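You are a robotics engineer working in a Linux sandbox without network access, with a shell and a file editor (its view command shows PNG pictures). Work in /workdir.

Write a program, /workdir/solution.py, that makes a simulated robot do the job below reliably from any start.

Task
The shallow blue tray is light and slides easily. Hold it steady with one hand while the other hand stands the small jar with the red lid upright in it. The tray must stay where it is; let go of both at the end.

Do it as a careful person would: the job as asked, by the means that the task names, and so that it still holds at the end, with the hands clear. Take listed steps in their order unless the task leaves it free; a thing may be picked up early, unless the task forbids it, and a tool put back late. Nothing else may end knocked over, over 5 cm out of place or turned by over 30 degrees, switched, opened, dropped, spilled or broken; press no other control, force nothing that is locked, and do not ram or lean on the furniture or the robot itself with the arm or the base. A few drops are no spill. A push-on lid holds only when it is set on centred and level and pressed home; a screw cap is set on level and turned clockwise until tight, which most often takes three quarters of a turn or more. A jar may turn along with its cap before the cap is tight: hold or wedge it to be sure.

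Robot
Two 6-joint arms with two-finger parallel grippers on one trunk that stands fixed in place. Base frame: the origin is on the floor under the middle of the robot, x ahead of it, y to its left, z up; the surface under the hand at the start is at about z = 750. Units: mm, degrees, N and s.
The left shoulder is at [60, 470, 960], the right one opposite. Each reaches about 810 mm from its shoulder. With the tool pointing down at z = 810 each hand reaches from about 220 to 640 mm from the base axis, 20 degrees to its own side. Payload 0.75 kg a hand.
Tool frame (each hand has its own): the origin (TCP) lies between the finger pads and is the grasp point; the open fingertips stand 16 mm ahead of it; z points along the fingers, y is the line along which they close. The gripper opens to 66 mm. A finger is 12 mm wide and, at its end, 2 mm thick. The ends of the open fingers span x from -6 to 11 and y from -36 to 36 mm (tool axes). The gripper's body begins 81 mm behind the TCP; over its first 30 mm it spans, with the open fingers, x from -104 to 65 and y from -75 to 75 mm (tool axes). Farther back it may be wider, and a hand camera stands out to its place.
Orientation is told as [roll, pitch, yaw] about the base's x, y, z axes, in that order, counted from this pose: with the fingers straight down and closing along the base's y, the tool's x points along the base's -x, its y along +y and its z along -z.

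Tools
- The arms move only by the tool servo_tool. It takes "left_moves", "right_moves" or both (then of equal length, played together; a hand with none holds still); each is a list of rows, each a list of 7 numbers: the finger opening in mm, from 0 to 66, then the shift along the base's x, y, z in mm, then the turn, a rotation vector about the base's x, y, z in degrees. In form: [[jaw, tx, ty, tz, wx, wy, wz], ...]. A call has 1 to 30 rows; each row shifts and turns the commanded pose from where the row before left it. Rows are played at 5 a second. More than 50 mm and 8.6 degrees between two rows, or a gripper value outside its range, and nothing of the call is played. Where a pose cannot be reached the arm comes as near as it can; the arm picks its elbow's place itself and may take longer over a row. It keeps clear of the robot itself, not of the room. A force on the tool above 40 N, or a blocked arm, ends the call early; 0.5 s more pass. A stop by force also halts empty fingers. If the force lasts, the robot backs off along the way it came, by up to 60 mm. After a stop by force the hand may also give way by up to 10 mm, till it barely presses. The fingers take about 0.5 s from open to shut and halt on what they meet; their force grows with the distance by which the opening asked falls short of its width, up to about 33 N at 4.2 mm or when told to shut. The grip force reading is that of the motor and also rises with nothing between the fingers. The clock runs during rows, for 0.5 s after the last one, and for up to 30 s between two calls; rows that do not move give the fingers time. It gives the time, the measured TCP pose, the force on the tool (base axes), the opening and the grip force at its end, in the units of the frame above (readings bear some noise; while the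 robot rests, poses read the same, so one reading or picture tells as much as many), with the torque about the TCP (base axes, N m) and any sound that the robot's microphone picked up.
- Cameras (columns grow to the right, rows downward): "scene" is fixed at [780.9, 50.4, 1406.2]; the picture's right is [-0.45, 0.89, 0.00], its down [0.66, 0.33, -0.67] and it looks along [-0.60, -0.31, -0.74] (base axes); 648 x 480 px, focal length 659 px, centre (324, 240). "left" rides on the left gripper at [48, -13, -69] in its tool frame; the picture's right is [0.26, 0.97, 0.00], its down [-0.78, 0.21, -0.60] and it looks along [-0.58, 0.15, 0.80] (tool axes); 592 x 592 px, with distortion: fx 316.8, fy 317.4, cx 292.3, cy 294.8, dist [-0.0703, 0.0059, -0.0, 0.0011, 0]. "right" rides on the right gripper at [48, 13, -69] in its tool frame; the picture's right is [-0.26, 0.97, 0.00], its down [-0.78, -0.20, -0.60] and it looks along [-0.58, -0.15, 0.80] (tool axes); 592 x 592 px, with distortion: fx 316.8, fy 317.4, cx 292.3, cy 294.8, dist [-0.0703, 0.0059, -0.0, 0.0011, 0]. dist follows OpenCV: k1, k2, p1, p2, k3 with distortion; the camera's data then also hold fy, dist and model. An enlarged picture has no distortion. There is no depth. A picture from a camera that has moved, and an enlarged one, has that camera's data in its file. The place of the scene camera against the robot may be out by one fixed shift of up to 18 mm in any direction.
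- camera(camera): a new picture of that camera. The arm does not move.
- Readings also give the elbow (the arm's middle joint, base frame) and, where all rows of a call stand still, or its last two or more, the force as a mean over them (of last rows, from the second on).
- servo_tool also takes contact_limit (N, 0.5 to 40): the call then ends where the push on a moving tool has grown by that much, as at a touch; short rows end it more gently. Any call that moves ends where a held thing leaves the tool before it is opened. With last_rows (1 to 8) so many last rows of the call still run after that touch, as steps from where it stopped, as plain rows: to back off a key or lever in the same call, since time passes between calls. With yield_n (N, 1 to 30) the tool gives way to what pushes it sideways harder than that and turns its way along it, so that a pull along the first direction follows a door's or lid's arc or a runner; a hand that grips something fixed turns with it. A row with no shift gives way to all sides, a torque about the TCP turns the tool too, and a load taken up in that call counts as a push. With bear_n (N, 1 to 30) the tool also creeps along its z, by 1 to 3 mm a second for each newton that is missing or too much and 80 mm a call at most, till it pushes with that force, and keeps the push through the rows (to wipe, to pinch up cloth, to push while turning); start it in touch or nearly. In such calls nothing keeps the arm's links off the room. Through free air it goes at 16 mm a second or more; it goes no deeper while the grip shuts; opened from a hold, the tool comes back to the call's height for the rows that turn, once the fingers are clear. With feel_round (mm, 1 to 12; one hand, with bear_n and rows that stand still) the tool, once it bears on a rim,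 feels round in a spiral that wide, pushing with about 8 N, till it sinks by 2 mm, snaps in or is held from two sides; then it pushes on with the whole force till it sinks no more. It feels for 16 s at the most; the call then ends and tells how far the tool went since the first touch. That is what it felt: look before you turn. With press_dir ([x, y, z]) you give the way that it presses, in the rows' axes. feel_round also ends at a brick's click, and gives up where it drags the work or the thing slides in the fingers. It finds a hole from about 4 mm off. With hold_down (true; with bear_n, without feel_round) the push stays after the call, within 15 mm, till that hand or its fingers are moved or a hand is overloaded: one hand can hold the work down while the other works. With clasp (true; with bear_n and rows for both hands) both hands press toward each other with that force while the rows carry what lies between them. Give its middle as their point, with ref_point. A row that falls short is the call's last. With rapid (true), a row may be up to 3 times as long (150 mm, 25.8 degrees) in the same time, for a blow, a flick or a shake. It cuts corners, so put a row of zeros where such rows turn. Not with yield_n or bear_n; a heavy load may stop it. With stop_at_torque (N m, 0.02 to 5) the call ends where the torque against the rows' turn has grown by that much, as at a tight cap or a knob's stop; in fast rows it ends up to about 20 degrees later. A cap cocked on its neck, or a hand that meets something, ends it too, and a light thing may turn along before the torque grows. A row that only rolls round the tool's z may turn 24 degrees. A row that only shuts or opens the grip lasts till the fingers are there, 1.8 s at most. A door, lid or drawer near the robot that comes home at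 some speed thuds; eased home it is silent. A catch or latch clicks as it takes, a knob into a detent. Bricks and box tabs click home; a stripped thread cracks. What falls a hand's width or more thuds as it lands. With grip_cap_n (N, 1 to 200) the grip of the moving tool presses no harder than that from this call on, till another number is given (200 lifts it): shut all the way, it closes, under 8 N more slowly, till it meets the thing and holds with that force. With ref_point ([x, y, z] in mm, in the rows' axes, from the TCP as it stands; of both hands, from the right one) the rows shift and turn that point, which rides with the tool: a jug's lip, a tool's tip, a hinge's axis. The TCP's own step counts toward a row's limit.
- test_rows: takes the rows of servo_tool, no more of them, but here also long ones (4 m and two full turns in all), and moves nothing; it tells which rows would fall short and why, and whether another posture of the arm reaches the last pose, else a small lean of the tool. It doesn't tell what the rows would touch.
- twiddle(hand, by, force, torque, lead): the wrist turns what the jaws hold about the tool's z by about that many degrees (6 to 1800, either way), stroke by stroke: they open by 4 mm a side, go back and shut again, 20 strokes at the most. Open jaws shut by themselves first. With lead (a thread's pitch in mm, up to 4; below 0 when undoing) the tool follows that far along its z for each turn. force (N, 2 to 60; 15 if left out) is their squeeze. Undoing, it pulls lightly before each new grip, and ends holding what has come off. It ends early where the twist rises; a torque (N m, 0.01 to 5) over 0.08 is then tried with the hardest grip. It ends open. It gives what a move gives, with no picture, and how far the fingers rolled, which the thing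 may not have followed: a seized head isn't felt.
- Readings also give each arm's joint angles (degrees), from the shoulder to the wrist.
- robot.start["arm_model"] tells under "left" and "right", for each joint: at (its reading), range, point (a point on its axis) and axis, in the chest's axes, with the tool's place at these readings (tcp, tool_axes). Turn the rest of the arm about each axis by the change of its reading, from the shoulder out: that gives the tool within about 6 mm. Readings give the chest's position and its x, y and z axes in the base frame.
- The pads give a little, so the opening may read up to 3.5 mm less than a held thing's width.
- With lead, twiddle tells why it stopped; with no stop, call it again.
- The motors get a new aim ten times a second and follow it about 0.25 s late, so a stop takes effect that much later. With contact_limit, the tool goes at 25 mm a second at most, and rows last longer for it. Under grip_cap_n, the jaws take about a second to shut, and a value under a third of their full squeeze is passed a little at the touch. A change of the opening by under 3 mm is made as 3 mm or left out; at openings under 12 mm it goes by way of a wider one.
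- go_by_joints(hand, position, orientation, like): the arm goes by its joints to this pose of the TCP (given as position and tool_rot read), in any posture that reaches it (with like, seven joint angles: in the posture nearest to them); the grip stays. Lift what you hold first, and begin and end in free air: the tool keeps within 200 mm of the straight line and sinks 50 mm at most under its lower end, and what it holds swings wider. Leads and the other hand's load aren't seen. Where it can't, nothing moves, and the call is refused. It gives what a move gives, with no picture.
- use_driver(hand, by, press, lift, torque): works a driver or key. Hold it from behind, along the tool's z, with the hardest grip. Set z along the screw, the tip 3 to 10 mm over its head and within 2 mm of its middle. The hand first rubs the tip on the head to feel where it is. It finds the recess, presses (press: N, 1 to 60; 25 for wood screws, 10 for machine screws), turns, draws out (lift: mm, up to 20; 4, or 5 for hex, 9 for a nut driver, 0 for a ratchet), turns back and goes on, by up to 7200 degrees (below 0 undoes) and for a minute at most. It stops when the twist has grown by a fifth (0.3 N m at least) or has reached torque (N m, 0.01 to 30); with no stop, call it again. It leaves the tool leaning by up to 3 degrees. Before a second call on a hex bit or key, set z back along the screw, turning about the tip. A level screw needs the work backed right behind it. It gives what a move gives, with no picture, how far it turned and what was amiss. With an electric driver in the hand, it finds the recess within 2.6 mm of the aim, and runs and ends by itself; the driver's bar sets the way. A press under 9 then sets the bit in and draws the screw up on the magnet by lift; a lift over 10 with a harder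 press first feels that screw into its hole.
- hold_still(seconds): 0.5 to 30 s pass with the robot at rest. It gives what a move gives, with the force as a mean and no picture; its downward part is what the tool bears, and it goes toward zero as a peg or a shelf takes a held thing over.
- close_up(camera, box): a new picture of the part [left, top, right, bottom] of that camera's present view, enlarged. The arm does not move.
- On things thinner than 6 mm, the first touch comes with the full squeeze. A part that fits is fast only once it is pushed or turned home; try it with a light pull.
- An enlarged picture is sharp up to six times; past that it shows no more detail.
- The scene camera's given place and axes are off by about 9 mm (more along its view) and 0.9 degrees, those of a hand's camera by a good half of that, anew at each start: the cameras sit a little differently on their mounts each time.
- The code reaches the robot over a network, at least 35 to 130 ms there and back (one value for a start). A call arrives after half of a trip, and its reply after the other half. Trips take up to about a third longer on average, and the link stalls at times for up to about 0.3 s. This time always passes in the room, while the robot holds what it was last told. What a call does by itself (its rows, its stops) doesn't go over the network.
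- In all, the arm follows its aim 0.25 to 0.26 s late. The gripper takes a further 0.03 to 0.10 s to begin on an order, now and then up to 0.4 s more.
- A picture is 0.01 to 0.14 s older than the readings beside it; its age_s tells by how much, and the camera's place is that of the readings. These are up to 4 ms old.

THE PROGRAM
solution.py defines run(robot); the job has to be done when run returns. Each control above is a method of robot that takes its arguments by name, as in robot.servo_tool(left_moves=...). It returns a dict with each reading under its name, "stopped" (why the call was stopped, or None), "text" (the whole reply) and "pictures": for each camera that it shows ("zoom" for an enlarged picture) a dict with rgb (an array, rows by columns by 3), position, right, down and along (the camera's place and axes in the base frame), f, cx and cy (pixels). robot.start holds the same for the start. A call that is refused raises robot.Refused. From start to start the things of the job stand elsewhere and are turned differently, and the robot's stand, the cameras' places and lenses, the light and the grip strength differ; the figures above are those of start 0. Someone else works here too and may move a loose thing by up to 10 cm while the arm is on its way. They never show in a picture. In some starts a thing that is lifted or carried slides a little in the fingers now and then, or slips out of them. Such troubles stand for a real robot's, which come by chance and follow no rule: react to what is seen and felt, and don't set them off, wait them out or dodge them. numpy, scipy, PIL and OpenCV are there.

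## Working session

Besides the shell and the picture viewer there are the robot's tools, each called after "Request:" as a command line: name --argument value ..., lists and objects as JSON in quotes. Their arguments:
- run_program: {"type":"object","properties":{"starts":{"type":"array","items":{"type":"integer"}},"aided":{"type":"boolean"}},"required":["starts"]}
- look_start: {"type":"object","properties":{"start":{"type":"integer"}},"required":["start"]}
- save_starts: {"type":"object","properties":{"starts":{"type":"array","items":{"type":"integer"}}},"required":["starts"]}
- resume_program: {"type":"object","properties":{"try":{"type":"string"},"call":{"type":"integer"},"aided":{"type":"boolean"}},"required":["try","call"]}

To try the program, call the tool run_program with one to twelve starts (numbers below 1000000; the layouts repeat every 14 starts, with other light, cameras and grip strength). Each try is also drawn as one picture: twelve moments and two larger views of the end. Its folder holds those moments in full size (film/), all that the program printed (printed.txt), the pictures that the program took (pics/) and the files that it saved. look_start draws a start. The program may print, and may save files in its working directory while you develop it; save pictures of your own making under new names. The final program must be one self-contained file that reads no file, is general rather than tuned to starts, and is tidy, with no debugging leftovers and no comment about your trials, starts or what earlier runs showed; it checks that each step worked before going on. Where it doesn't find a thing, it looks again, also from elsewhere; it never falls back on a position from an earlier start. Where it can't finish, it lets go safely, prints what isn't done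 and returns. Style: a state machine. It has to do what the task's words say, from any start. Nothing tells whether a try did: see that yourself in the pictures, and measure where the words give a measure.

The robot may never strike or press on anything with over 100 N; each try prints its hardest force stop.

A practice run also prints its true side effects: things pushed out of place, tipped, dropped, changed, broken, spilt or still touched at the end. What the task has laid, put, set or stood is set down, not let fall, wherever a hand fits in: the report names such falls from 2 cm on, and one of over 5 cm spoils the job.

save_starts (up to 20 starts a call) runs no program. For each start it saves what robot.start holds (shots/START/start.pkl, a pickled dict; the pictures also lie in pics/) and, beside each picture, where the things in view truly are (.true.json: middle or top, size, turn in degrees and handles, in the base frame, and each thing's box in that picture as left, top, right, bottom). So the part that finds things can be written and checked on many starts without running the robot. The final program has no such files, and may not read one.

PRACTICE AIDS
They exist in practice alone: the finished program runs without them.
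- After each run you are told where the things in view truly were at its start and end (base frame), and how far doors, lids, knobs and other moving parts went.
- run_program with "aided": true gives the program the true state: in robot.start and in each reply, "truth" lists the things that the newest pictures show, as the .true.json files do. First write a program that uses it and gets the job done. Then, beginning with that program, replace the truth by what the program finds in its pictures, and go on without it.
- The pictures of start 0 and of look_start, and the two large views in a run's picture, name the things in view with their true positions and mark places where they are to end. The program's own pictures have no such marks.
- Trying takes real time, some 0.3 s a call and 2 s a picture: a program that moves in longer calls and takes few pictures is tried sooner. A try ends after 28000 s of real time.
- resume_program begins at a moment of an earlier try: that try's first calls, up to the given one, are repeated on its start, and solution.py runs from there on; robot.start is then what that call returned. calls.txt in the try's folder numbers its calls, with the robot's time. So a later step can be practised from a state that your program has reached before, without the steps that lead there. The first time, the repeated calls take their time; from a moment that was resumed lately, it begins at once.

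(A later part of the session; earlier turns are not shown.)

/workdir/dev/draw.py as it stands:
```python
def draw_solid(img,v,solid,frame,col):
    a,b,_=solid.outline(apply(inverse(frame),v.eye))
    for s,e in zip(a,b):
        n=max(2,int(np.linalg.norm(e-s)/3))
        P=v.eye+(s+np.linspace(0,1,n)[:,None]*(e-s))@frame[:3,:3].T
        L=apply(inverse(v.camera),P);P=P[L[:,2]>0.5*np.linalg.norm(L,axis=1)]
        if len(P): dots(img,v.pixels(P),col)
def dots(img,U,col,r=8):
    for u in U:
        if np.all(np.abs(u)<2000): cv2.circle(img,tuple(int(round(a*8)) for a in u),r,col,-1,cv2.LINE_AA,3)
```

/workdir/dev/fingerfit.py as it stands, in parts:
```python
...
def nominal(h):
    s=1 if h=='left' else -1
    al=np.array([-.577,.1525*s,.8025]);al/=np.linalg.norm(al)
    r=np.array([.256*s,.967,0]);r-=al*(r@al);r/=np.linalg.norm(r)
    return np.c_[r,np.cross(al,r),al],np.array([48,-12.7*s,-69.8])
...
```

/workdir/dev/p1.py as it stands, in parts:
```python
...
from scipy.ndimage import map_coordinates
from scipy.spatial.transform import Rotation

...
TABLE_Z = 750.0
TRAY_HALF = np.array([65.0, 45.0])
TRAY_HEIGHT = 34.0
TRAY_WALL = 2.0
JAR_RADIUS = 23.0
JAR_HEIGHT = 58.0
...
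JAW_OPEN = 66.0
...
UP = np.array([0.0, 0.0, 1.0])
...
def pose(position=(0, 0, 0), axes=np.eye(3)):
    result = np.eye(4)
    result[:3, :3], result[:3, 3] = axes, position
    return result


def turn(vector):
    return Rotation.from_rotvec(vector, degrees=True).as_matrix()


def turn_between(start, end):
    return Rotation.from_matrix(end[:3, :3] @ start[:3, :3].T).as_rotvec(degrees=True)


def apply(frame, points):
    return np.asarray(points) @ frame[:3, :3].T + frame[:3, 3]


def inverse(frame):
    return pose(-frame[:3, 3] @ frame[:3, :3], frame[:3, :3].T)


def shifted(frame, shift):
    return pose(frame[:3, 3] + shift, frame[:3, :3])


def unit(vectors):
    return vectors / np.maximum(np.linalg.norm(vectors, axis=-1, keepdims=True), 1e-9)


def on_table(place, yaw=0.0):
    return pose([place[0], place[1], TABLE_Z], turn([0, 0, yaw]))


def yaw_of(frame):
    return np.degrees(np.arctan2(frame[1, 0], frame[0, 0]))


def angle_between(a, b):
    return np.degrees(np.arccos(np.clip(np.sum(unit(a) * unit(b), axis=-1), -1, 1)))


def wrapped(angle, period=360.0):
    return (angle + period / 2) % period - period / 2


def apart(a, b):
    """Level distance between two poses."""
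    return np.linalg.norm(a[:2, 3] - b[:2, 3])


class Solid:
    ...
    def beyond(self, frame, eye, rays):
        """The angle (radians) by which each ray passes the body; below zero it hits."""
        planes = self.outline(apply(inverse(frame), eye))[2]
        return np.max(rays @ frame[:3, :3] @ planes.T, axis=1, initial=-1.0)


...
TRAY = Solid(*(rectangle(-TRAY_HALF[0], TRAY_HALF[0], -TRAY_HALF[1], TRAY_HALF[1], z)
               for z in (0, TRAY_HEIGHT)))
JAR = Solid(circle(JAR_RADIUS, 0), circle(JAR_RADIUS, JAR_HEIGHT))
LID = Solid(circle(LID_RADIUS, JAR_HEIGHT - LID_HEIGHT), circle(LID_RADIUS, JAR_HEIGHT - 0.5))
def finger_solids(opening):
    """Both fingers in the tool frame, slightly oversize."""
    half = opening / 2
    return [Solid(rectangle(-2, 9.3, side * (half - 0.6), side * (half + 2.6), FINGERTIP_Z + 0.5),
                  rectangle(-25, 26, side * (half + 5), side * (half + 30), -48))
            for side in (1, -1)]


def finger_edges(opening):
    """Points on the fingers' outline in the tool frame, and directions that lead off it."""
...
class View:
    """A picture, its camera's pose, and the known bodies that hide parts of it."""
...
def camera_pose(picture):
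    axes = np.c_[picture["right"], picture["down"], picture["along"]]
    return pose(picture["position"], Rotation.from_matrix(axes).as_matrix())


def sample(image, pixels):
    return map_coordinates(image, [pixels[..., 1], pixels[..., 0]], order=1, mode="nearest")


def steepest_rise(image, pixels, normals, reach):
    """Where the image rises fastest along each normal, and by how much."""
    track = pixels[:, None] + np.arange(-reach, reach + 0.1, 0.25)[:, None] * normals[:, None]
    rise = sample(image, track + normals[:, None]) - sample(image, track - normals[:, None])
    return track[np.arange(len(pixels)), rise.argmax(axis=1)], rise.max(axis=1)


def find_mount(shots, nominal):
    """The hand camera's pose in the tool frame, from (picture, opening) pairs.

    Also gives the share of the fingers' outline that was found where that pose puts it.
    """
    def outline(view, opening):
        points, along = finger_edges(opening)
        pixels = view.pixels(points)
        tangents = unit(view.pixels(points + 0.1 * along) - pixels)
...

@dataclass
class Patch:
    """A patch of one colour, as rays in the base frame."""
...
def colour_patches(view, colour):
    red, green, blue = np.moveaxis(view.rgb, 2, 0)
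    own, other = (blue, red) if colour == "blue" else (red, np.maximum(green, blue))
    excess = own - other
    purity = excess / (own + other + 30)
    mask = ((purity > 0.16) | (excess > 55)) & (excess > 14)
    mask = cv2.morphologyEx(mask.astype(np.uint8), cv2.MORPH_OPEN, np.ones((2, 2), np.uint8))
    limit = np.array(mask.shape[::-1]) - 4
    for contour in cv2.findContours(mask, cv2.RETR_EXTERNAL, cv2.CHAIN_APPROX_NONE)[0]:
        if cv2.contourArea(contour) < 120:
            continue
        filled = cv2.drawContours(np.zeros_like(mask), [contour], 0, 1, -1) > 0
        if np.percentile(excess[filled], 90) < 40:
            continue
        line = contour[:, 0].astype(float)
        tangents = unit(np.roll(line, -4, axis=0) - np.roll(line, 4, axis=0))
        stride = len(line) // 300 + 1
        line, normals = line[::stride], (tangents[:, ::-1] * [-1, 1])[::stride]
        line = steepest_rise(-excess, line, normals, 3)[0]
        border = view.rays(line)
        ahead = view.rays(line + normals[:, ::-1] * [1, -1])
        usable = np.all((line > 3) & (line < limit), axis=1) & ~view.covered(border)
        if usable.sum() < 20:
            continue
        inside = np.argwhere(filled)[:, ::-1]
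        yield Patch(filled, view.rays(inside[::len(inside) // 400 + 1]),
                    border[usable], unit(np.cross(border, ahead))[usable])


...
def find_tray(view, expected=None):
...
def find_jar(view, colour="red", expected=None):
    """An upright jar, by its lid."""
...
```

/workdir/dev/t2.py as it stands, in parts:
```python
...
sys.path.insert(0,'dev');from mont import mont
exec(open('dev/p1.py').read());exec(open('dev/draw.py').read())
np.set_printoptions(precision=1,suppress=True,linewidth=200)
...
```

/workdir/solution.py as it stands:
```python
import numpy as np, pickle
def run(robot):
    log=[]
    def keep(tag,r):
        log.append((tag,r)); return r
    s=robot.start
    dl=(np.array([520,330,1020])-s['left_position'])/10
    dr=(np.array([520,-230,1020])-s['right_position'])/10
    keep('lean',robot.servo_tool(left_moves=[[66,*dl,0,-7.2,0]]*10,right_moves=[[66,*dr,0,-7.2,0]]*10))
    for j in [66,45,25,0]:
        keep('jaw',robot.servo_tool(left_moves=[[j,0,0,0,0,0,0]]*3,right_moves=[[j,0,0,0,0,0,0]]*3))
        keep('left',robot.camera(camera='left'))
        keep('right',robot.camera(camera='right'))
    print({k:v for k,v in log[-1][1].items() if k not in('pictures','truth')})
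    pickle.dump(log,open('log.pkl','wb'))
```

View /workdir/dev/t.png

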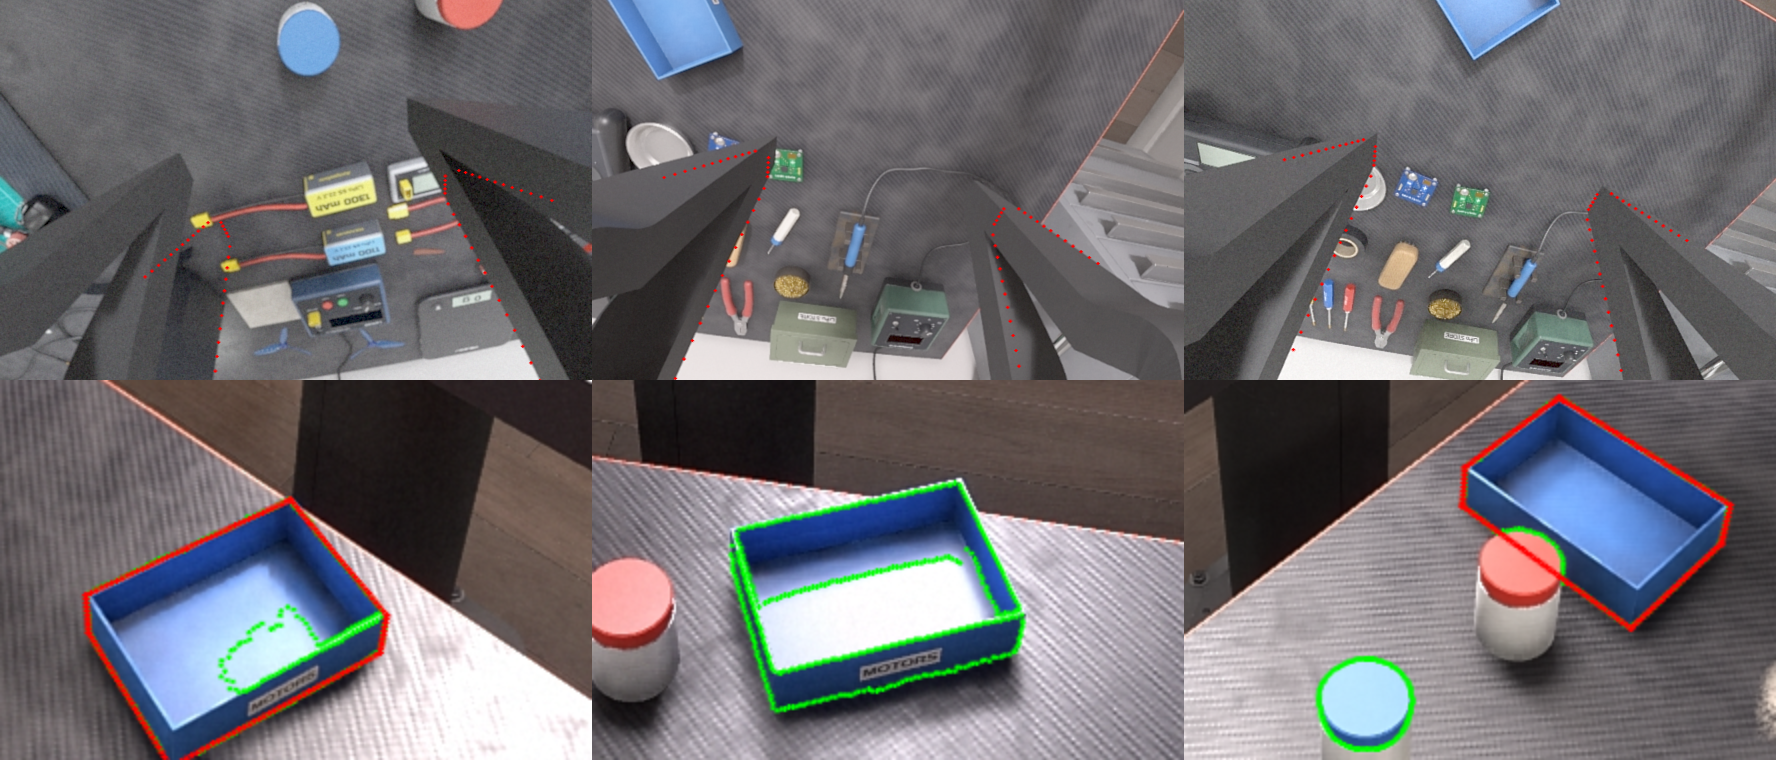

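```bash
cd /workdir; python3 - <<'E'
s=open('dev/p1.py').read()
a=s.index('def find_mount');b=s.index('@dataclass\nclass Patch')
s=s[:a]+'''def find_mount(picture, opening, nominal):
    """The hand camera's pose in the tool frame, and the share of the fingers' outline found."""
    view = View(picture, nominal)
    light = view.rgb.max(axis=2)
    points, along = finger_edges(opening)

    def outline(error):
        view.camera = pose(nominal[:3, 3] + error[:3], turn(error[3:]) @ nominal[:3, :3])
        pixels = view.pixels(points)
        return pixels, unit(view.pixels(points + 0.1 * along) - pixels)[:, ::-1] * [1, -1]

    shifts = np.array(list(itertools.product(np.arange(-18, 18.1, 1.2), repeat=3)))
    normals = outline(np.zeros(6))[1]
    pixels, shade = view.pixels(points - shifts[:, None]), np.log(light + 60)
    contrast = sample(shade, pixels + 4 * normals) - sample(shade, pixels - 4 * normals)
    error = np.r_[shifts[np.clip(contrast, -0.6, 0.6).mean(axis=1).argmax()], 0, 0, 0]
    firmness = np.diag(0.5 / np.array([5, 5, 5, 0.35, 0.35, 0.35]))
    for reach in (10, 8, 6, 4, 3, 3):
        pixels, normals = outline(error)
        edge, rise = steepest_rise(light, pixels, normals, reach)
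        miss = np.sum((edge - pixels) * normals, axis=1)
        weight = np.clip(rise / 15, 0, 1) / np.hypot(1, miss / (reach / 5))
        slope = np.transpose([np.sum((outline(error + nudge)[0] - pixels) * normals, axis=1)
                              for nudge in np.eye(6) * 0.01]) / 0.01
        error += np.linalg.lstsq(np.r_[slope * weight[:, None], firmness],
                                 np.r_[miss * weight, -firmness @ error], rcond=None)[0]
    outline(error)
    return view.camera, np.mean((np.abs(miss) < 1.2) & (rise > 4))


'''+s[b:]
s=s.replace('''np.ones((2, 2), np.uint8))
''','''np.ones((3, 3), np.uint8))
    mask = cv2.morphologyEx(mask, cv2.MORPH_CLOSE, np.ones((7, 7), np.uint8))
''')
open('dev/p1.py','w').write(s)
E
cat > dev/p2.py <<'E'

# ---------------------------------------------------------------- planning

FINGERS_DOWN = np.diag([-1.0, 1.0, -1.0])
UPPER_ARM, FOREARM, HAND_LENGTH = 305.8, 300.0, 199.8
PINCH_POINT = np.array([3.7, 0.0, 14.0])    # tool frame: the spot that pinches the tray's wall
PINCH_HEIGHT = 19.0
GRIP_POINT = np.array([3.0, 0.0, 3.0])      # tool frame: the spot on the jar's axis
GRIP_HEIGHT = 38.0
JAW_OFF_WALL = 16.0
JAW_OFF_JAR = 62.0
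CROSSING_HEIGHT = TRAY_HEIGHT + 11.0
HOLD_LEANS = (-30, -20, -10, 0, 10, 20, 30, 38, 45)
CARRY_LEANS = (-25, -15, 0, 10, 20, 30, 38, 45, 50, 55)


def tool_axes(yaw, lean, roll=0.0):
    """The fingers point toward the heading yaw, lean degrees up from straight down."""
    angles = np.stack(np.broadcast_arrays(yaw, roll, np.negative(lean)), axis=-1)
    return Rotation.from_euler("ZXY", angles, degrees=True).as_matrix() @ FINGERS_DOWN


def tool_pose(spot, place, yaw, lean):
    """The tool's pose that brings its spot to place."""
    axes = tool_axes(yaw, lean)
    return pose(place - axes @ spot, axes)


def strain(value, easy, limit):
    """A cost that grows from 0 at easy to 1 at limit, and forbids what lies beyond."""
    share = np.maximum((value - easy) / (limit - easy), 0)
    return np.where(share > 1, np.inf, share ** 2)


class Arm:
    """The shape of one arm.  Its methods take a stack of tool poses."""

    FINGER_BALLS = np.array([[3.7, 1, 11, 5], [3, 5, -2, 9], [2, 9, -18, 14],
                             [0, 14, -42, 23], [0, 16, -66, 22]])
    BODY_BALLS = np.array(
        [[x, y, -94, 18] for x in (-13, 13) for y in (-60, -30, 0, 30, 60)]
        + [[x, y, z, 19] for x, z in ((-96, -110), (-78, -119)) for y in (-10, 10)]
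        + [[-48, 0, -122, 20], [0, 0, -128, 30], [0, 0, -165, 35], [0, 0, -200, 42]])
    TIPS = 4    # so many balls, the first ones, make up the fingers' ends

    def __init__(self, side, shoulder):
        self.side, self.shoulder = side, shoulder
        self.outward = 1 if side == "left" else -1

    def joints(self, tools):
        """The places of the elbow and the wrist, and the normal of the arm's plane."""
        wrist = tools[:, :3, 3] - HAND_LENGTH * tools[:, :3, 2]
        line = unit(wrist - self.shoulder)
        span = np.linalg.norm(wrist - self.shoulder, axis=1, keepdims=True)
        normal = unit(np.cross(UP, line))
        along = (span ** 2 + UPPER_ARM ** 2 - FOREARM ** 2) / (2 * span)
        rise = np.sqrt(np.maximum(UPPER_ARM ** 2 - along ** 2, 0))
        return self.shoulder + along * line + rise * np.cross(line, normal), wrist, normal

    def effort(self, tools):
        """The cost of nearing a joint's limit, full stretch or a straight wrist."""
        elbow, wrist, normal = self.joints(tools)
        forearm, fingers = unit(wrist - elbow), tools[:, :3, 2]
        hinge = np.cross(forearm, fingers)
        bend = angle_between(forearm, fingers)
        return (2 * strain(np.linalg.norm(wrist - self.shoulder, axis=1), 555, 597)
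                + strain(angle_between(elbow - self.shoulder, UP), 74, 80.5)
                + strain(bend, 32, 13) + strain(bend, 105, 122)
                + strain(angle_between(hinge, normal), 90, 150)
                + strain(angle_between(hinge, tools[:, :3, 1]), 115, 162))

    def balls(self, tools, opening):
        """Balls (x, y, z, radius) that fill the hand and the forearm."""
        fingers = self.FINGER_BALLS + [0, opening / 2, 0, 0]
        local = np.r_[np.stack([fingers, fingers * [1, -1, 1, 1]], axis=1).reshape(-1, 4),
                      [[54, -14 * self.outward, -78, 13]], self.BODY_BALLS]
        centres = local[:, :3] @ tools[:, :3, :3].transpose(0, 2, 1) + tools[:, None, :3, 3]
        elbow, wrist, _ = self.joints(tools)
        shares = np.array([0.2, 0.4])[:, None]
        centres = np.concatenate([centres, wrist[:, None] + shares * (elbow - wrist)[:, None]], 1)
        radii = np.broadcast_to(np.r_[local[:, 3], 42, 38], centres.shape[:2])
        return np.dstack([centres, radii])

    def path(self, start, goal, shares):
        """Poses on a way that moves the wrist straight and doesn't overwind it."""
        ends = np.array([start, goal])
        wrists = self.joints(ends)[1]
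        angles = Rotation.from_matrix(ends[:, :3, :3] @ FINGERS_DOWN).as_euler("ZXY", degrees=True)
        headings = np.degrees(np.arctan2(*(wrists - self.shoulder).T[1::-1]))
        angles[:, 0] = headings + wrapped(angles[:, 0] - headings)
        if np.linalg.norm(turn_between(start, goal)) < 30:
            angles[1, 0] = angles[0, 0] + wrapped(angles[1, 0] - angles[0, 0])
        blend = np.c_[1 - shares, shares]
        yaw, roll, pitch = (blend @ angles).T
        return np.array([pose(wrist + HAND_LENGTH * axes[:, 2], axes)
                         for wrist, axes in zip(blend @ wrists, tool_axes(yaw, -pitch, roll))])


def gap_to_balls(balls, others):
    gaps = cdist(balls[..., :3].reshape(-1, 3), others[:, :3]) - others[:, 3]
    return (gaps.min(axis=1).reshape(balls.shape[:2]) - balls[..., 3]).min(axis=1)


def gap_to_tray(balls, tray):
    local = apply(inverse(tray), balls[..., :3])
    over = np.dstack([np.abs(local[..., :2]) - TRAY_HALF, local[..., 2] - TRAY_HEIGHT])
    return (np.linalg.norm(np.maximum(over, 0), axis=2) - balls[..., 3]).min(axis=1)


def gap_to_jar(balls, jar):
    local = apply(inverse(jar), balls[..., :3]) - JAR.middle
    over = np.dstack([np.linalg.norm(local[..., :2], axis=2) - JAR_RADIUS,
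                      np.abs(local[..., 2]) - JAR_HEIGHT / 2])
    return (np.linalg.norm(np.maximum(over, 0), axis=2) - balls[..., 3]).min(axis=1)


def jar_balls(jars):
    centres = jars[:, None, :3, 3] + np.array([[12], [29], [48]]) * jars[:, None, :3, 2]
    return np.dstack([centres, np.full(centres.shape[:2], JAR_RADIUS + 1)])


def crowding(balls, target, bystanders):
    """The cost of nearing the table, other jars, or whatever stands behind the target."""
    body = balls[:, 2 * len(Arm.FINGER_BALLS):]
    height = body[..., 2] - body[..., 3] - TABLE_Z
    behind = body[..., 0] + body[..., 3] - max(target[0, 3], 430)
    cost = strain(height.min(axis=1), 35, 10)
    cost += strain(np.minimum(behind - 70, 100 - height).max(axis=1), 0, 30)
    for jar in bystanders:
        cost += 2 * strain(gap_to_jar(balls, jar), 35, 3)
    return cost


def wall_pinches():
    """Tool poses in the tray's frame that pinch a wall, leaning along it, with their costs."""
    pinches, costs = [], []
    for axis, offsets in ((0, (-28, 0, 28)), (1, (-8, 8))):
        for offset, wall, flip, lean in itertools.product(offsets, (1, -1), (0, 180), HOLD_LEANS):
            place = np.array([0, 0, PINCH_HEIGHT])
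            place[axis], place[1 - axis] = offset, wall * (TRAY_HALF[1 - axis] - TRAY_WALL / 2)
            pinches.append(tool_pose(PINCH_POINT, place, 90 * axis + flip, lean))
            costs.append(0.5 * strain(abs(lean - 5), 20, 41))
    return np.array(pinches), np.array(costs)


def jar_seats():
    """Poses of the jar in the tray's frame, with costs that favour room to the walls."""
    places = list(itertools.product((-30, -22, -11, 0, 11, 22, 30), (-10, -5, 0, 5, 10)))
    spins = [turn([0, 0, yaw]) for yaw in range(0, 360, 10)]
    seats = np.array([pose([x, y, TRAY_WALL], spin) for x, y in places for spin in spins])
    room = TRAY_HALF - TRAY_WALL - JAR_RADIUS - np.abs(seats[:, :2, 3])
    return seats, 1.2 * strain(room, 21, 9).sum(axis=1) + 0.1 * np.abs(seats[:, 0, 3]) / 30


@dataclass
class Options:
    """Poses of the jar at one end of its way, the balls of hand and jar there, and costs."""
    jars: np.ndarray
    balls: np.ndarray
    costs: np.ndarray

    def __post_init__(self):
        possible = np.isfinite(self.costs)
        self.jars, self.balls, self.costs = (
            part[possible] for part in (self.jars, self.balls, self.costs))

    def beside(self, holder_balls):
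        """The costs with the other hand in place."""
        if len(self.jars) == 0:
            return self.costs
        fingers = 2 * len(Arm.FINGER_BALLS)
        return (self.costs
                + 2 * strain(gap_to_balls(self.balls[:, fingers:], holder_balls), 42, 10)
                + strain(gap_to_balls(self.balls[:, :fingers], holder_balls), 28, 6)
                + strain(gap_to_balls(jar_balls(self.jars), holder_balls), 22, 2))


def seat_options(arm, grip, tray, bystanders):
    """Ways to stand the jar in the tray; grip is the tool's pose in the jar's frame."""
    seats, costs = jar_seats()
    jars = tray @ seats
    balls = arm.balls(jars @ grip, JAW_OFF_JAR)
    tips = np.abs(apply(inverse(tray), balls[:, :2, :3])[..., :2])
    costs += strain((TRAY_HALF - TRAY_WALL - tips).min(axis=(1, 2)), 16, 4)
    costs += strain(gap_to_tray(balls[:, 6:], tray), 12, -1)
    return Options(jars, balls, costs + arm.effort(jars @ grip) + crowding(balls, tray, bystanders))


def pick_options(arm, grip, jar, tray, bystanders):
    """Ways to take an upright jar."""
    jars = jar @ np.array([pose(axes=turn([0, 0, yaw])) for yaw in range(0, 360, 10)])
    balls = arm.balls(jars @ grip, JAW_OPEN)
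    costs = arm.effort(jars @ grip) + crowding(balls, jar, bystanders)
    return Options(jars, balls, costs + strain(gap_to_tray(balls, tray), 20, -3))


@dataclass
class Carry:
    """The tool's pose in the jar's frame, and the jar's pose when taken and when set down."""
    grip: np.ndarray
    pick: np.ndarray
    seat: np.ndarray
    cost: float


def carry_options(arm, jar, tray, bystanders):
    options = []
    for lean in CARRY_LEANS:
        grip = tool_pose(GRIP_POINT, GRIP_HEIGHT * UP, 0, lean)
        picks = pick_options(arm, grip, jar, tray, bystanders)
        picks.costs += 0.6 * strain(abs(lean - 10), 15, 46)
        seats = seat_options(arm, grip, tray, bystanders)
        if len(picks.jars) and len(seats.jars):
            options.append((grip, picks, seats))
    return options


def plan_carry(arm, options, holder_balls, bystanders):
    """The best way to carry the jar past the holding hand, or None."""
    ranked = []
    for grip, picks, seats in options:
        pick_costs, seat_costs = picks.beside(holder_balls), seats.beside(holder_balls)
        swing = angle_between(picks.jars[:, None, :3, 1], seats.jars[None, :, :3, 1])
        costs = pick_costs[:, None] + seat_costs + 0.3 * (swing / 90) ** 2
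        for p, s in enumerate(costs.argmin(axis=1)):
            ranked.append(Carry(grip, picks.jars[p], seats.jars[s], costs[p, s]))
    best = None
    for carry in sorted(ranked, key=lambda carry: carry.cost):
        if carry.cost >= (best.cost if best else np.inf):
            break
        ends = (shifted(jar @ carry.grip, 30 * UP) for jar in (carry.pick, carry.seat))
        way = arm.path(*ends, np.linspace(0.1, 0.9, 9))
        balls = arm.balls(way, 2 * JAR_RADIUS)
        carry.cost += np.mean(arm.effort(way) + strain(gap_to_balls(balls, holder_balls), 25, 3)
                              + sum(strain(gap_to_jar(balls, jar), 25, 3) for jar in bystanders))
        if carry.cost < (best.cost if best else np.inf):
            best = carry
    return best


def plan_hold(holder, carrier, tray, jar, bystanders):
    """The pinch, in the tray's frame, that leaves the best way to carry the jar, or None."""
    pinches, costs = wall_pinches()
    tools = tray @ pinches
    spread = holder.balls(tools, JAW_OPEN)
    costs += holder.effort(tools) + crowding(spread, tray, [jar, *bystanders])
    costs += strain(gap_to_tray(spread[:, 2 * len(Arm.FINGER_BALLS):], tray), 20, 5)
    balls = holder.balls(tools, JAW_OFF_WALL)
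    options = carry_options(carrier, jar, tray, bystanders)
    hoped = costs.copy()
    for index in np.flatnonzero(np.isfinite(costs)):
        hoped[index] += min((picks.beside(balls[index]).min() + seats.beside(balls[index]).min()
                             for _, picks, seats in options), default=np.inf)
    best, least = None, np.inf
    for index in np.argsort(hoped)[:12]:
        if hoped[index] < least:
            carry = plan_carry(carrier, options, balls[index], bystanders)
            if carry and costs[index] + carry.cost < least:
                best, least = pinches[index], costs[index] + carry.cost
    return best

E
sed -i 's/^from scipy.spatial.transform import Rotation/from scipy.spatial.distance import cdist\nfrom scipy.spatial.transform import Rotation/' dev/p1.py
cat > dev/t3.py <<'E'
import pickle,json,time,sys
exec(open('dev/p1.py').read());exec(open('dev/p2.py').read())
np.set_printoptions(precision=0,suppress=True,linewidth=200)
def truth(s):
    T={}
    for c in ['scene','left','right']:
        for t in json.load(open(f'shots/{s}/pics/000_{c}.true.json'))['things']:
            if 'centre' in t: T[t['name']]=t
    return T
L=Arm('left',np.array([60,470,960.]));R=Arm('right',np.array([60,-470,960.]))
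def desc(arm,T):
    y,r,p=Rotation.from_matrix(T[:3,:3]@FINGERS_DOWN).as_euler('ZXY',degrees=True)
    e,w,n=arm.joints(T[None]);f=unit(w-e);h=np.cross(f,T[:3,2])
    return 'yaw%4.0f lean%3.0f d%3.0f b%3.0f s%3.0f r%3.0f'%(y,-p,np.linalg.norm(w-arm.shoulder),angle_between(f,T[:3,2])[0],angle_between(h,n)[0],angle_between(h,T[:3,1])[0])
if __name__=='__main__':
  for s in range(14):
    T=truth(s);t0=time.time()
    tray=on_table(T['blue motor tray']['centre'],T['blue motor tray']['yaw']);jar=on_table(T['M3 parts jar']['centre']);by=[on_table(T['M2 parts jar']['centre'])]
    p=plan_hold(L,R,tray,jar,by)
    if p is None: print(s,None);continue
    t1=time.time()-t0
    hb=L.balls((tray@p)[None],JAW_OFF_WALL)[0]
    c=plan_carry(R,carry_options(R,jar,tray,by),hb,by)
    print(s,'hold',apply(p,PINCH_POINT)[:2],desc(L,tray@p),'| pick',desc(R,c.pick@c.grip),'blue%3.0f'%gap_to_jar(R.balls((c.pick@c.grip)[None],66),by[0])[0],'| seat',(inverse(tray)@c.seat)[:2,3],desc(R,c.seat@c.grip),'gap%3.0f'%gap_to_balls(R.balls((c.seat@c.grip)[None],62),hb)[0],'c%.1f %.1fs'%(c.cost,t1))
E
python3 dev/t3.py
```

```text
0 hold [28. 44.] yaw  77 lean-20 d545 b 55 s 20 r114 | pick yaw 130 lean 30 d513 b 72 s 30 r123 blue 34 | seat [-22.   0.] yaw 117 lean 30 d530 b 61 s 34 r 97 gap 35 c0.3 3.5s
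1 hold [28. 44.] yaw  51 lean-20 d341 b 41 s 31 r 59 | pick yaw 130 lean 38 d445 b 56 s 48 r121 blue 29 | seat [-22.  -0.] yaw  91 lean 38 d563 b 36 s 28 r 45 gap 45 c0.5 1.3s
2 hold [64.  8.] yaw  97 lean-30 d574 b 54 s 28 r116 | pick yaw  50 lean 30 d544 b 36 s 14 r 25 blue 36 | seat [-11.   0.] yaw  47 lean 30 d556 b 37 s  3 r  5 gap 36 c0.1 1.2s
3 hold [-28. -44.] yaw -17 lean-10 d519 b 70 s  4 r 18 | pick yaw  -0 lean 45 d455 b 41 s 68 r112 blue 35 | seat [22.  0.] yaw  43 lean 45 d561 b 28 s 39 r 53 gap 30 c0.6 1.3s
4 hold [64. -8.] yaw  89 lean-30 d564 b 44 s 23 r135 | pick yaw 130 lean 30 d465 b 65 s 32 r126 blue 34 | seat [-11.   0.] yaw 129 lean 30 d500 b 65 s 33 r114 gap 35 c0.2 1.0s
5 hold [-28.  44.] yaw  70 lean-10 d453 b 49 s 13 r 95 | pick yaw  -0 lean 45 d427 b 42 s 71 r119 blue 35 | seat [22.  0.] yaw  40 lean 45 d569 b 33 s 40 r 57 gap 47 c0.8 0.8s
6 hold [ 28. -44.] yaw 180 lean-20 d478 b 47 s 25 r 98 | pick yaw 130 lean 30 d459 b 59 s 36 r118 blue 34 | seat [-22.   0.] yaw 130 lean 30 d549 b 67 s 33 r 99 gap 36 c0.2 6.9s
7 hold [-64.  -8.] yaw -53 lean 20 d520 b 41 s  6 r 16 | pick yaw 130 lean 38 d503 b 70 s 40 r122 blue 29 | seat [22.  0.] yaw  97 lean 38 d530 b 45 s 45 r 82 gap 30 c0.7 1.9s
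8 hold [-64.  -8.] yaw -36 lean 38 d550 b 26 s 13 r 19 | pick yaw-120 lean-25 d406 b 27 s 35 r113 blue 36 | seat [22.  0.] yaw -96 lean-25 d537 b 49 s 25 r117 gap 40 c0.6 0.4s
9 hold [-28. -44.] yaw  30 lean-10 d486 b 61 s 10 r 52 | pick yaw  -0 lean 50 d526 b 51 s 63 r106 blue 35 | seat [22.  0.] yaw  60 lean 50 d584 b 21 s  2 r  2 gap 46 c2.8 0.3s
10 hold [-28.  44.] yaw 103 lean-20 d503 b 42 s 18 r130 | pick yaw  70 lean 30 d425 b 30 s 45 r 82 blue 33 | seat [22.  0.] yaw  63 lean 30 d524 b 31 s 12 r 21 gap 38 c0.2 2.3s
11 hold [64. -8.] yaw  46 lean-10 d391 b 46 s 14 r 67 | pick yaw -20 lean 50 d445 b 55 s 67 r127 blue 54 | seat [-22.   5.] yaw  66 lean 50 d586 b 22 s 14 r 17 gap 29 c3.5 0.4s
12 hold [64. -8.] yaw  26 lean-10 d435 b 54 s 10 r 49 | pick yaw  20 lean 50 d559 b 36 s 58 r 81 blue 22 | seat [-22.   5.] yaw  56 lean 50 d578 b 19 s 11 r 13 gap 33 c2.9 0.3s
13 hold [-64.  -8.] yaw -59 lean 20 d493 b 37 s 12 r 30 | pick yaw 130 lean 38 d530 b 71 s 40 r115 blue 29 | seat [22.  0.] yaw  91 lean 38 d545 b 40 s 40 r 68 gap 30 c0.7 1.9s
```

```bash
cd /workdir; sed -i 's/for carry in sorted(ranked, key=lambda carry: carry.cost):/for carry in sorted(ranked, key=lambda carry: carry.cost)[:30]:/' dev/p2.py
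cat > dev/p3.py <<'E'

# ---------------------------------------------------------------- moving

class Trouble(Exception):
    """A step didn't work."""


class Hand:
    """One arm's readings, moves and camera."""

    def __init__(self, robot, side):
        self.robot, self.side = robot, side
        start = robot.start
        chest = pose(start["chest position"], np.transpose(start["chest axes"]))
        self.arm = Arm(side, apply(chest, start["arm_model"][side]["point"][1]))
        self.jaw = JAW_OPEN
        self.read(start)
        self.nominal_mount = inverse(self.tool) @ camera_pose(start["pictures"][side])
        self.mount = self.nominal_mount

    def read(self, reply):
        tilt = Rotation.from_euler("xyz", reply[f"{self.side}_tool_rot"], degrees=True)
        self.tool = pose(reply[f"{self.side}_position"], tilt.as_matrix() @ FINGERS_DOWN)
        self.opening = reply[f"{self.side}_gripper_width"]
        self.squeeze = reply[f"{self.side}_grasp_force"]

    def play(self, steps, **options):
        """Play shifts and turns, then let the arm come to rest."""
        rows = [[self.jaw, *map(float, step)] for step in [*steps, np.zeros(6)]]
        for first in range(0, len(rows), 30):
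            reply = self.robot.servo_tool(**{f"{self.side}_moves": rows[first:first + 30]},
                                          **options)
            self.read(reply)
            if reply["stopped"]:
                raise Trouble(f"the {self.side} hand was stopped: {reply['stopped']}")

    def go(self, goal, pace=30.0):
        """Move by what the readings lack of the goal, at pace mm a row."""
        distance = np.linalg.norm(goal[:3, 3] - self.tool[:3, 3])
        rough = self.arm.path(self.tool, goal, np.linspace(0, 1, 9))
        swing = sum(np.linalg.norm(turn_between(a, b)) for a, b in zip(rough, rough[1:]))
        count = int(np.ceil(max(distance / pace, swing / min(6.0, pace / 3), 1)))
        shares = np.linspace(0, 1, count + 1)
        way = self.arm.path(self.tool, goal, shares - np.sin(2 * np.pi * shares) / 20)
        self.play([np.r_[b[:3, 3] - a[:3, 3], turn_between(a, b)] for a, b in zip(way, way[1:])])

    def settle(self, goal, within=(3, 3, 3), degrees=1.5, tries=4):
        """Nudge until the readings lie so near the goal: along the heading, across it and up."""
        across = unit(goal[:3, 1] * [1, 1, 0])
        axes = np.array([np.cross(across, UP), across, UP])
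        for _ in range(tries):
            shift, swing = goal[:3, 3] - self.tool[:3, 3], turn_between(self.tool, goal)
            if np.all(np.abs(axes @ shift) < within) and np.linalg.norm(swing) < degrees:
                break
            self.play([0.8 * np.r_[shift, swing] / 2] * 2)

    def reach(self, goal, pace=30.0, **closeness):
        self.go(goal, pace)
        if np.linalg.norm(goal[:3, 3] - self.tool[:3, 3]) > 35 \
                or np.linalg.norm(turn_between(self.tool, goal)) > 15:
            raise Trouble(f"the {self.side} hand fell short")
        self.settle(goal, **closeness)

    def rise(self, height, pace=15.0):
        self.go(shifted(self.tool, height * UP), pace)

    def set_jaw(self, opening):
        self.jaw = opening
        self.play([np.zeros(6)])

    def standby(self, lean=62.0):
        return pose([440, 230 * self.arm.outward, 1080], tool_axes(0, lean))

    def balls(self):
        return self.arm.balls(self.tool[None], max(self.opening, JAW_OFF_WALL))[0]

    def fingers(self, tool=None):
        return [(solid, self.tool if tool is None else tool)
                for solid in finger_solids(self.opening)]

    def picture(self):
        picture = self.robot.camera(camera=self.side)["pictures"][self.side]
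        self.tool = camera_pose(picture) @ inverse(self.nominal_mount)
        return picture

    def view(self, picture=None):
        picture = picture or self.picture()
        view = View(picture, self.tool @ self.mount)
        view.covers = self.fingers()
        view.pivot, view.tilt_doubt = self.tool[:3, 3], 3.0
        return view

    def calibrate(self):
        """Find the camera's mount with the fingers held up against the room."""
        for lean in (62, 76, 48):
            self.go(self.standby(lean))
            mount, found = find_mount(self.picture(), self.opening, self.nominal_mount)
            note("mount", self.side, mount[:3, 3] - self.nominal_mount[:3, 3], found)
            if found > 0.7:
                self.mount = mount
                return
        raise Trouble(f"the {self.side} camera doesn't make out its fingers")


def levelled(view, frame):
    """Where a thing seen by a tilted camera stands on the table."""
    axis = np.cross(frame[:3, 2], UP)
    upright = pose(view.pivot, turn(unit(axis) * angle_between(frame[:3, 2], UP))) \
        @ shifted(frame, -view.pivot)
    return on_table(upright[:3, 3], yaw_of(upright))


# ---------------------------------------------------------------- the job

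class State(Enum):
    PREPARE = auto()
    SEARCH = auto()
    REACH_TRAY = auto()
    HOLD_TRAY = auto()
    REACH_JAR = auto()
    GRASP_JAR = auto()
    CARRY_JAR = auto()
    SET_JAR_DOWN = auto()
    RELEASE_JAR = auto()
    RELEASE_TRAY = auto()
    CHECK = auto()
    GIVE_UP = auto()
    END = auto()


class Job:
    """The state machine.  Each state's method checks its step and names the next state."""

    def __init__(self, robot):
        self.robot = robot
        self.holder, self.carrier = Hand(robot, "left"), Hand(robot, "right")
        self.tray = self.jar = None
        self.bystanders = []

    def run(self):
        state, visits = State.PREPARE, {}
        while state is not State.END:
            visits[state] = visits.get(state, 0) + 1
            note("STATE", state.name)
            if visits[state] > 4:
                state = State.GIVE_UP
            try:
                state = getattr(self, state.name.lower())()
            except (Trouble, self.robot.Refused) as trouble:
                print(trouble)
                state = State.GIVE_UP if state is not State.GIVE_UP else State.END

    def scene_view(self):
        return View(self.robot.camera(camera="scene")["pictures"]["scene"])

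    def survey(self, views):
        def merged(sightings):
            seen = [(view, s) for view, s in zip(views, sightings) if s]
            if not seen:
                return None
            frames = [levelled(view, s.frame) for view, s in seen]
            weights = np.array([s.quality / (64 + s.doubt ** 2) for _, s in seen])
            best = frames[weights.argmax()]
            weights *= [apart(frame, best) < 50 for frame in frames]
            place = np.average([frame[:3, 3] for frame in frames], axis=0, weights=weights)
            turns = [wrapped(yaw_of(frame) - yaw_of(best), 180) for frame in frames]
            return on_table(place, yaw_of(best) + np.average(turns, weights=weights))

        tray = merged([find_tray(view) for view in views])
        jar = merged([find_jar(view) for view in views])
        other = merged([find_jar(view, "blue") for view in views])
        if other is not None:
            self.bystanders = [other]
        return tray, jar

    def prepare(self):
        pictures = self.robot.start["pictures"]
        hands = (self.holder, self.carrier)
        first_poses = [hand.tool for hand in hands]
        for hand in hands:
            hand.calibrate()
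        views = [self.scene_view()]
        for hand, first in zip(hands, first_poses):
            now, hand.tool = hand.tool, first
            views.append(hand.view(pictures[hand.side]))
            hand.tool = now
        self.tray, self.jar = self.survey(views)
        note("survey", self.tray[:3, 3], yaw_of(self.tray), self.jar[:3, 3], [b[:3, 3] for b in self.bystanders])
        return State.REACH_TRAY

    def see_tray(self, hand, expected, covers=()):
        view = hand.view()
        view.covers += covers
        seen = find_tray(view, expected)
        show(view, TRAY, seen, expected)
        if seen is None:
            raise Trouble("the tray isn't in sight")
        return seen.frame, view

    def see_jar(self, hand, expected):
        view = hand.view()
        seen = find_jar(view, expected=expected)
        show(view, LID, seen, expected)
        if seen is None:
            raise Trouble("the jar isn't in sight")
        return seen.frame, view

    def reach_tray(self):
        hand = self.holder
        self.pinch = plan_hold(hand.arm, self.carrier.arm, self.tray, self.jar, self.bystanders)
        if self.pinch is None:
            raise Trouble("no plan")
        hand.reach(shifted(self.tray @ self.pinch, 90 * UP), within=(10, 10, 10), degrees=5)
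        self.aim, view = self.see_tray(hand, self.tray)
        return State.HOLD_TRAY

    def hold_tray(self):
        hand = self.holder
        tray = self.aim
        hand.reach(tray @ shifted(self.pinch, 40 * UP), 20)
        tray, view = self.see_tray(hand, tray)
        hand.reach(tray @ self.pinch, 10, within=(3, 1.5, 3))
        for _ in range(4):
            tray, view = self.see_tray(hand, tray)
            goal = tray @ self.pinch
            miss = (apply(goal, PINCH_POINT) - apply(hand.tool, PINCH_POINT))
            skew = angle_between(goal[:3, 1], hand.tool[:3, 1])
            note("pinch miss", miss @ goal[:3, 1], miss[2], skew)
            if abs(miss @ goal[:3, 1]) < 1.0 and abs(miss[2]) < 5 and skew < 1:
                break
            hand.settle(goal, (4, 0.7, 3), 0.8, tries=5)
        hand.set_jaw(0)
        tray2, view = tray, hand.view()
        show(view, TRAY, find_tray(view, tray), tray)
        note("held", hand.opening, hand.squeeze)
        self.tray = levelled(view, tray)
        self.pinch = inverse(tray) @ hand.tool
        return State.REACH_JAR

    def holder_balls(self, tray):
        return self.holder.arm.balls((tray @ self.pinch)[None], JAW_OFF_WALL)[0]

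    def reach_jar(self):
        hand = self.carrier
        options = carry_options(hand.arm, self.jar, self.tray, self.bystanders)
        self.carry = plan_carry(hand.arm, options, self.holder_balls(self.tray), self.bystanders)
        if self.carry is None:
            raise Trouble("no plan")
        hand.reach(shifted(self.carry.pick @ self.carry.grip, 100 * UP), within=(10, 10, 10), degrees=5)
        self.aim, view = self.see_jar(hand, self.carry.pick)
        if apart(self.aim, self.jar) > 25:
            self.jar = on_table(self.aim[:3, 3])
            return State.REACH_JAR
        return State.GRASP_JAR

    def grasp_jar(self):
        hand, grip = self.carrier, self.carry.grip

        def upright(jar):
            return pose(apply(jar, LID.middle) - LID.middle, self.carry.pick[:3, :3])

        jar = upright(self.aim)
        hand.reach(shifted(jar @ grip, 50 * UP), 20)
        jar = upright(self.see_jar(hand, jar)[0])
        hand.settle(shifted(jar @ grip, 50 * UP), (4, 2.5, 8))
        hand.reach(jar @ grip, 12)
        for _ in range(3):
            jar = upright(self.see_jar(hand, jar)[0])
            goal = jar @ grip
            miss = (goal[:3, 3] - hand.tool[:3, 3]) @ jar[:3, :3]
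            note("grip miss", miss)
            if np.all(np.abs(miss) < 3):
                break
            hand.settle(goal, (2, 2, 2))
        hand.set_jaw(0)
        note("gripped", hand.opening, hand.squeeze)
        self.grip = inverse(jar) @ hand.tool
        return State.CARRY_JAR

    def see_load(self):
        hand = self.carrier
        jar, view = self.see_jar(hand, hand.tool @ inverse(self.grip))
        self.grip = inverse(jar) @ hand.tool
        note("grip", apply(self.grip, GRIP_POINT), jar[:3, 2], hand.opening, hand.squeeze)
        return jar, view

    def carry_jar(self):
        hand = self.carrier
        hand.reach(shifted(hand.tool, CROSSING_HEIGHT * UP), 12, within=(8, 8, 3), degrees=3)
        self.see_load()
        seat = inverse(self.tray) @ self.carry.seat
        above = shifted(seat, (CROSSING_HEIGHT - TRAY_WALL) * UP)
        hand.reach(self.tray @ above @ self.grip, 18)
        tray = self.tray
        for _ in range(2):
            jar, view = self.see_load()
            view.covers += [(JAR, jar)] + self.holder.fingers(tray @ self.pinch)
            seen = find_tray(view, tray)
            show(view, TRAY, seen, tray)
            tray = seen.frame
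            note("jar over tray", (inverse(tray) @ jar)[:3, 3], seat[:3, 3])
            hand.settle(tray @ above @ self.grip)
        self.aim, self.seat = tray, seat
        return State.SET_JAR_DOWN

    def set_jar_down(self):
        hand, tray = self.carrier, self.aim
        hand.reach(tray @ shifted(self.seat, 10 * UP) @ self.grip, 8)
        jar, view = self.see_load()
        view.covers += [(JAR, jar)] + self.holder.fingers(tray @ self.pinch)
        show(view, TRAY, find_tray(view, tray), tray)
        for _ in range(7):
            hand.rise(-3)
            note("down", (inverse(tray) @ hand.tool @ inverse(self.grip))[:3, 3])
        jar, view = self.see_load()
        view.covers += [(JAR, jar)] + self.holder.fingers(tray @ self.pinch)
        show(view, TRAY, find_tray(view, tray), tray)
        return State.RELEASE_JAR

    def release_jar(self):
        hand = self.carrier
        hand.set_jaw(JAW_OFF_JAR)
        hand.rise(80)
        jar, view = self.see_jar(hand, self.aim @ self.seat)
        view.covers += [(JAR, jar)] + self.holder.fingers(self.aim @ self.pinch)
        show(view, TRAY, find_tray(view, self.aim), self.aim)
        hand.go(hand.standby())
        return State.RELEASE_TRAY

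    def release_tray(self):
        hand = self.holder
        hand.set_jaw(JAW_OFF_WALL)
        hand.rise(90)
        hand.set_jaw(JAW_OPEN)
        jar, view = self.see_jar(hand, self.tray @ self.seat)
        view.covers += [(JAR, jar)]
        show(view, TRAY, find_tray(view, self.tray), self.tray)
        return State.END

    def give_up(self):
        return State.END


def run(robot):
    Job(robot).run()
E
cat > dev/hook.py <<'E'


import pickle, time, traceback
np.set_printoptions(precision=2, suppress=True, linewidth=200)
_notes, _shots, _log = [], [], []
def note(*a):
    _notes.append(' '.join(('%.2f' % x) if isinstance(x, float) else str(x) for x in a))
def show(view, solid, seen, expected=None):
    if not _shots or _shots[-1][0] is not view:
        _shots.append((view, (255 * (view.rgb[..., ::-1] / 255) ** .75).astype(np.uint8).copy()))
        cv2.putText(_shots[-1][1], str(len(_log)), (5, 30), 0, 1, (0, 255, 255), 2)
    img = _shots[-1][1]
    name = 'tray' if solid is TRAY else 'jar'
    if expected is not None: draw_solid(img, view, solid, expected, (255, 0, 255))
    for s, f in view.covers: draw_solid(img, view, s, f, (0, 255, 255))
    if seen:
        draw_solid(img, view, solid, seen.frame, (0, 255, 0))
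        e = expected if expected is not None else seen.frame
        note('   see', len(_log), name, seen.frame[:3, 3], 'd', apply(seen.frame, solid.middle) - apply(e, solid.middle), turn_between(e, seen.frame), 'q', float(seen.matched), float(seen.filled), float(seen.contained), float(seen.doubt))
    else: note('   see', len(_log), name, None)
class _Rec:
    def __init__(self, robot): self._r = robot; self.start = robot.start; self.Refused = robot.Refused
    def __getattr__(self, name):
        def call(**k):
            r = getattr(self._r, name)(**k); _log.append((name, k, r))
            if name == 'servo_tool':
                for s in ('left', 'right'):
                    if s + '_moves' in k:
                        m = np.array(k[s + '_moves'])
                        note('      mv', len(_log), 't', r['time'], s[0], len(m), m[-1, 0], m[:, 1:].sum(0).round(1), '->', r[s + '_position'], r[s + '_tool_rot'], 'w', r[s + '_gripper_width'], 'F', r[s + '_wrist_force'], r['stopped'] or '', r.get('sound', ''))
            for t in (r.get('truth') or []) if name == 'camera' else []:
                if isinstance(t, dict) and t['name'] in ('blue motor tray', 'M3 parts jar') and 'centre' in t: note('      true', t['name'], t['centre'], t['yaw'], t['tilt'])
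            return r
        return call
_run = run
def run(robot):
    try: _run(_Rec(robot))
    except Exception:
        note(traceback.format_exc()); raise
    finally:
        open('notes.txt', 'w').write('\n'.join(_notes) + '\n')
        pickle.dump((robot.start, _log), open('log.pkl', 'wb'))
        ims = [cv2.resize(i, (592, 592)) for _, i in _shots]
        ims += [np.zeros((592, 592, 3), np.uint8)] * (-len(ims) % 5)
        if ims: cv2.imwrite('fits.jpg', cv2.resize(np.vstack([np.hstack(ims[i:i + 5]) for i in range(0, len(ims), 5)]), None, fx=.67, fy=.67, interpolation=cv2.INTER_AREA))
E
cat > dev/build.sh <<'E'
#!/bin/bash
cd /workdir; cat dev/p1.py dev/p2.py dev/p3.py dev/draw.py dev/hook.py $@ > solution.py; python3 -c "import solution"
E
sed -i 's/def dots(img,U,col,r=8)/def dots(img,U,col,r=12)/' dev/draw.py
chmod +x dev/build.sh; dev/build.sh
```

```text
(no output)
```

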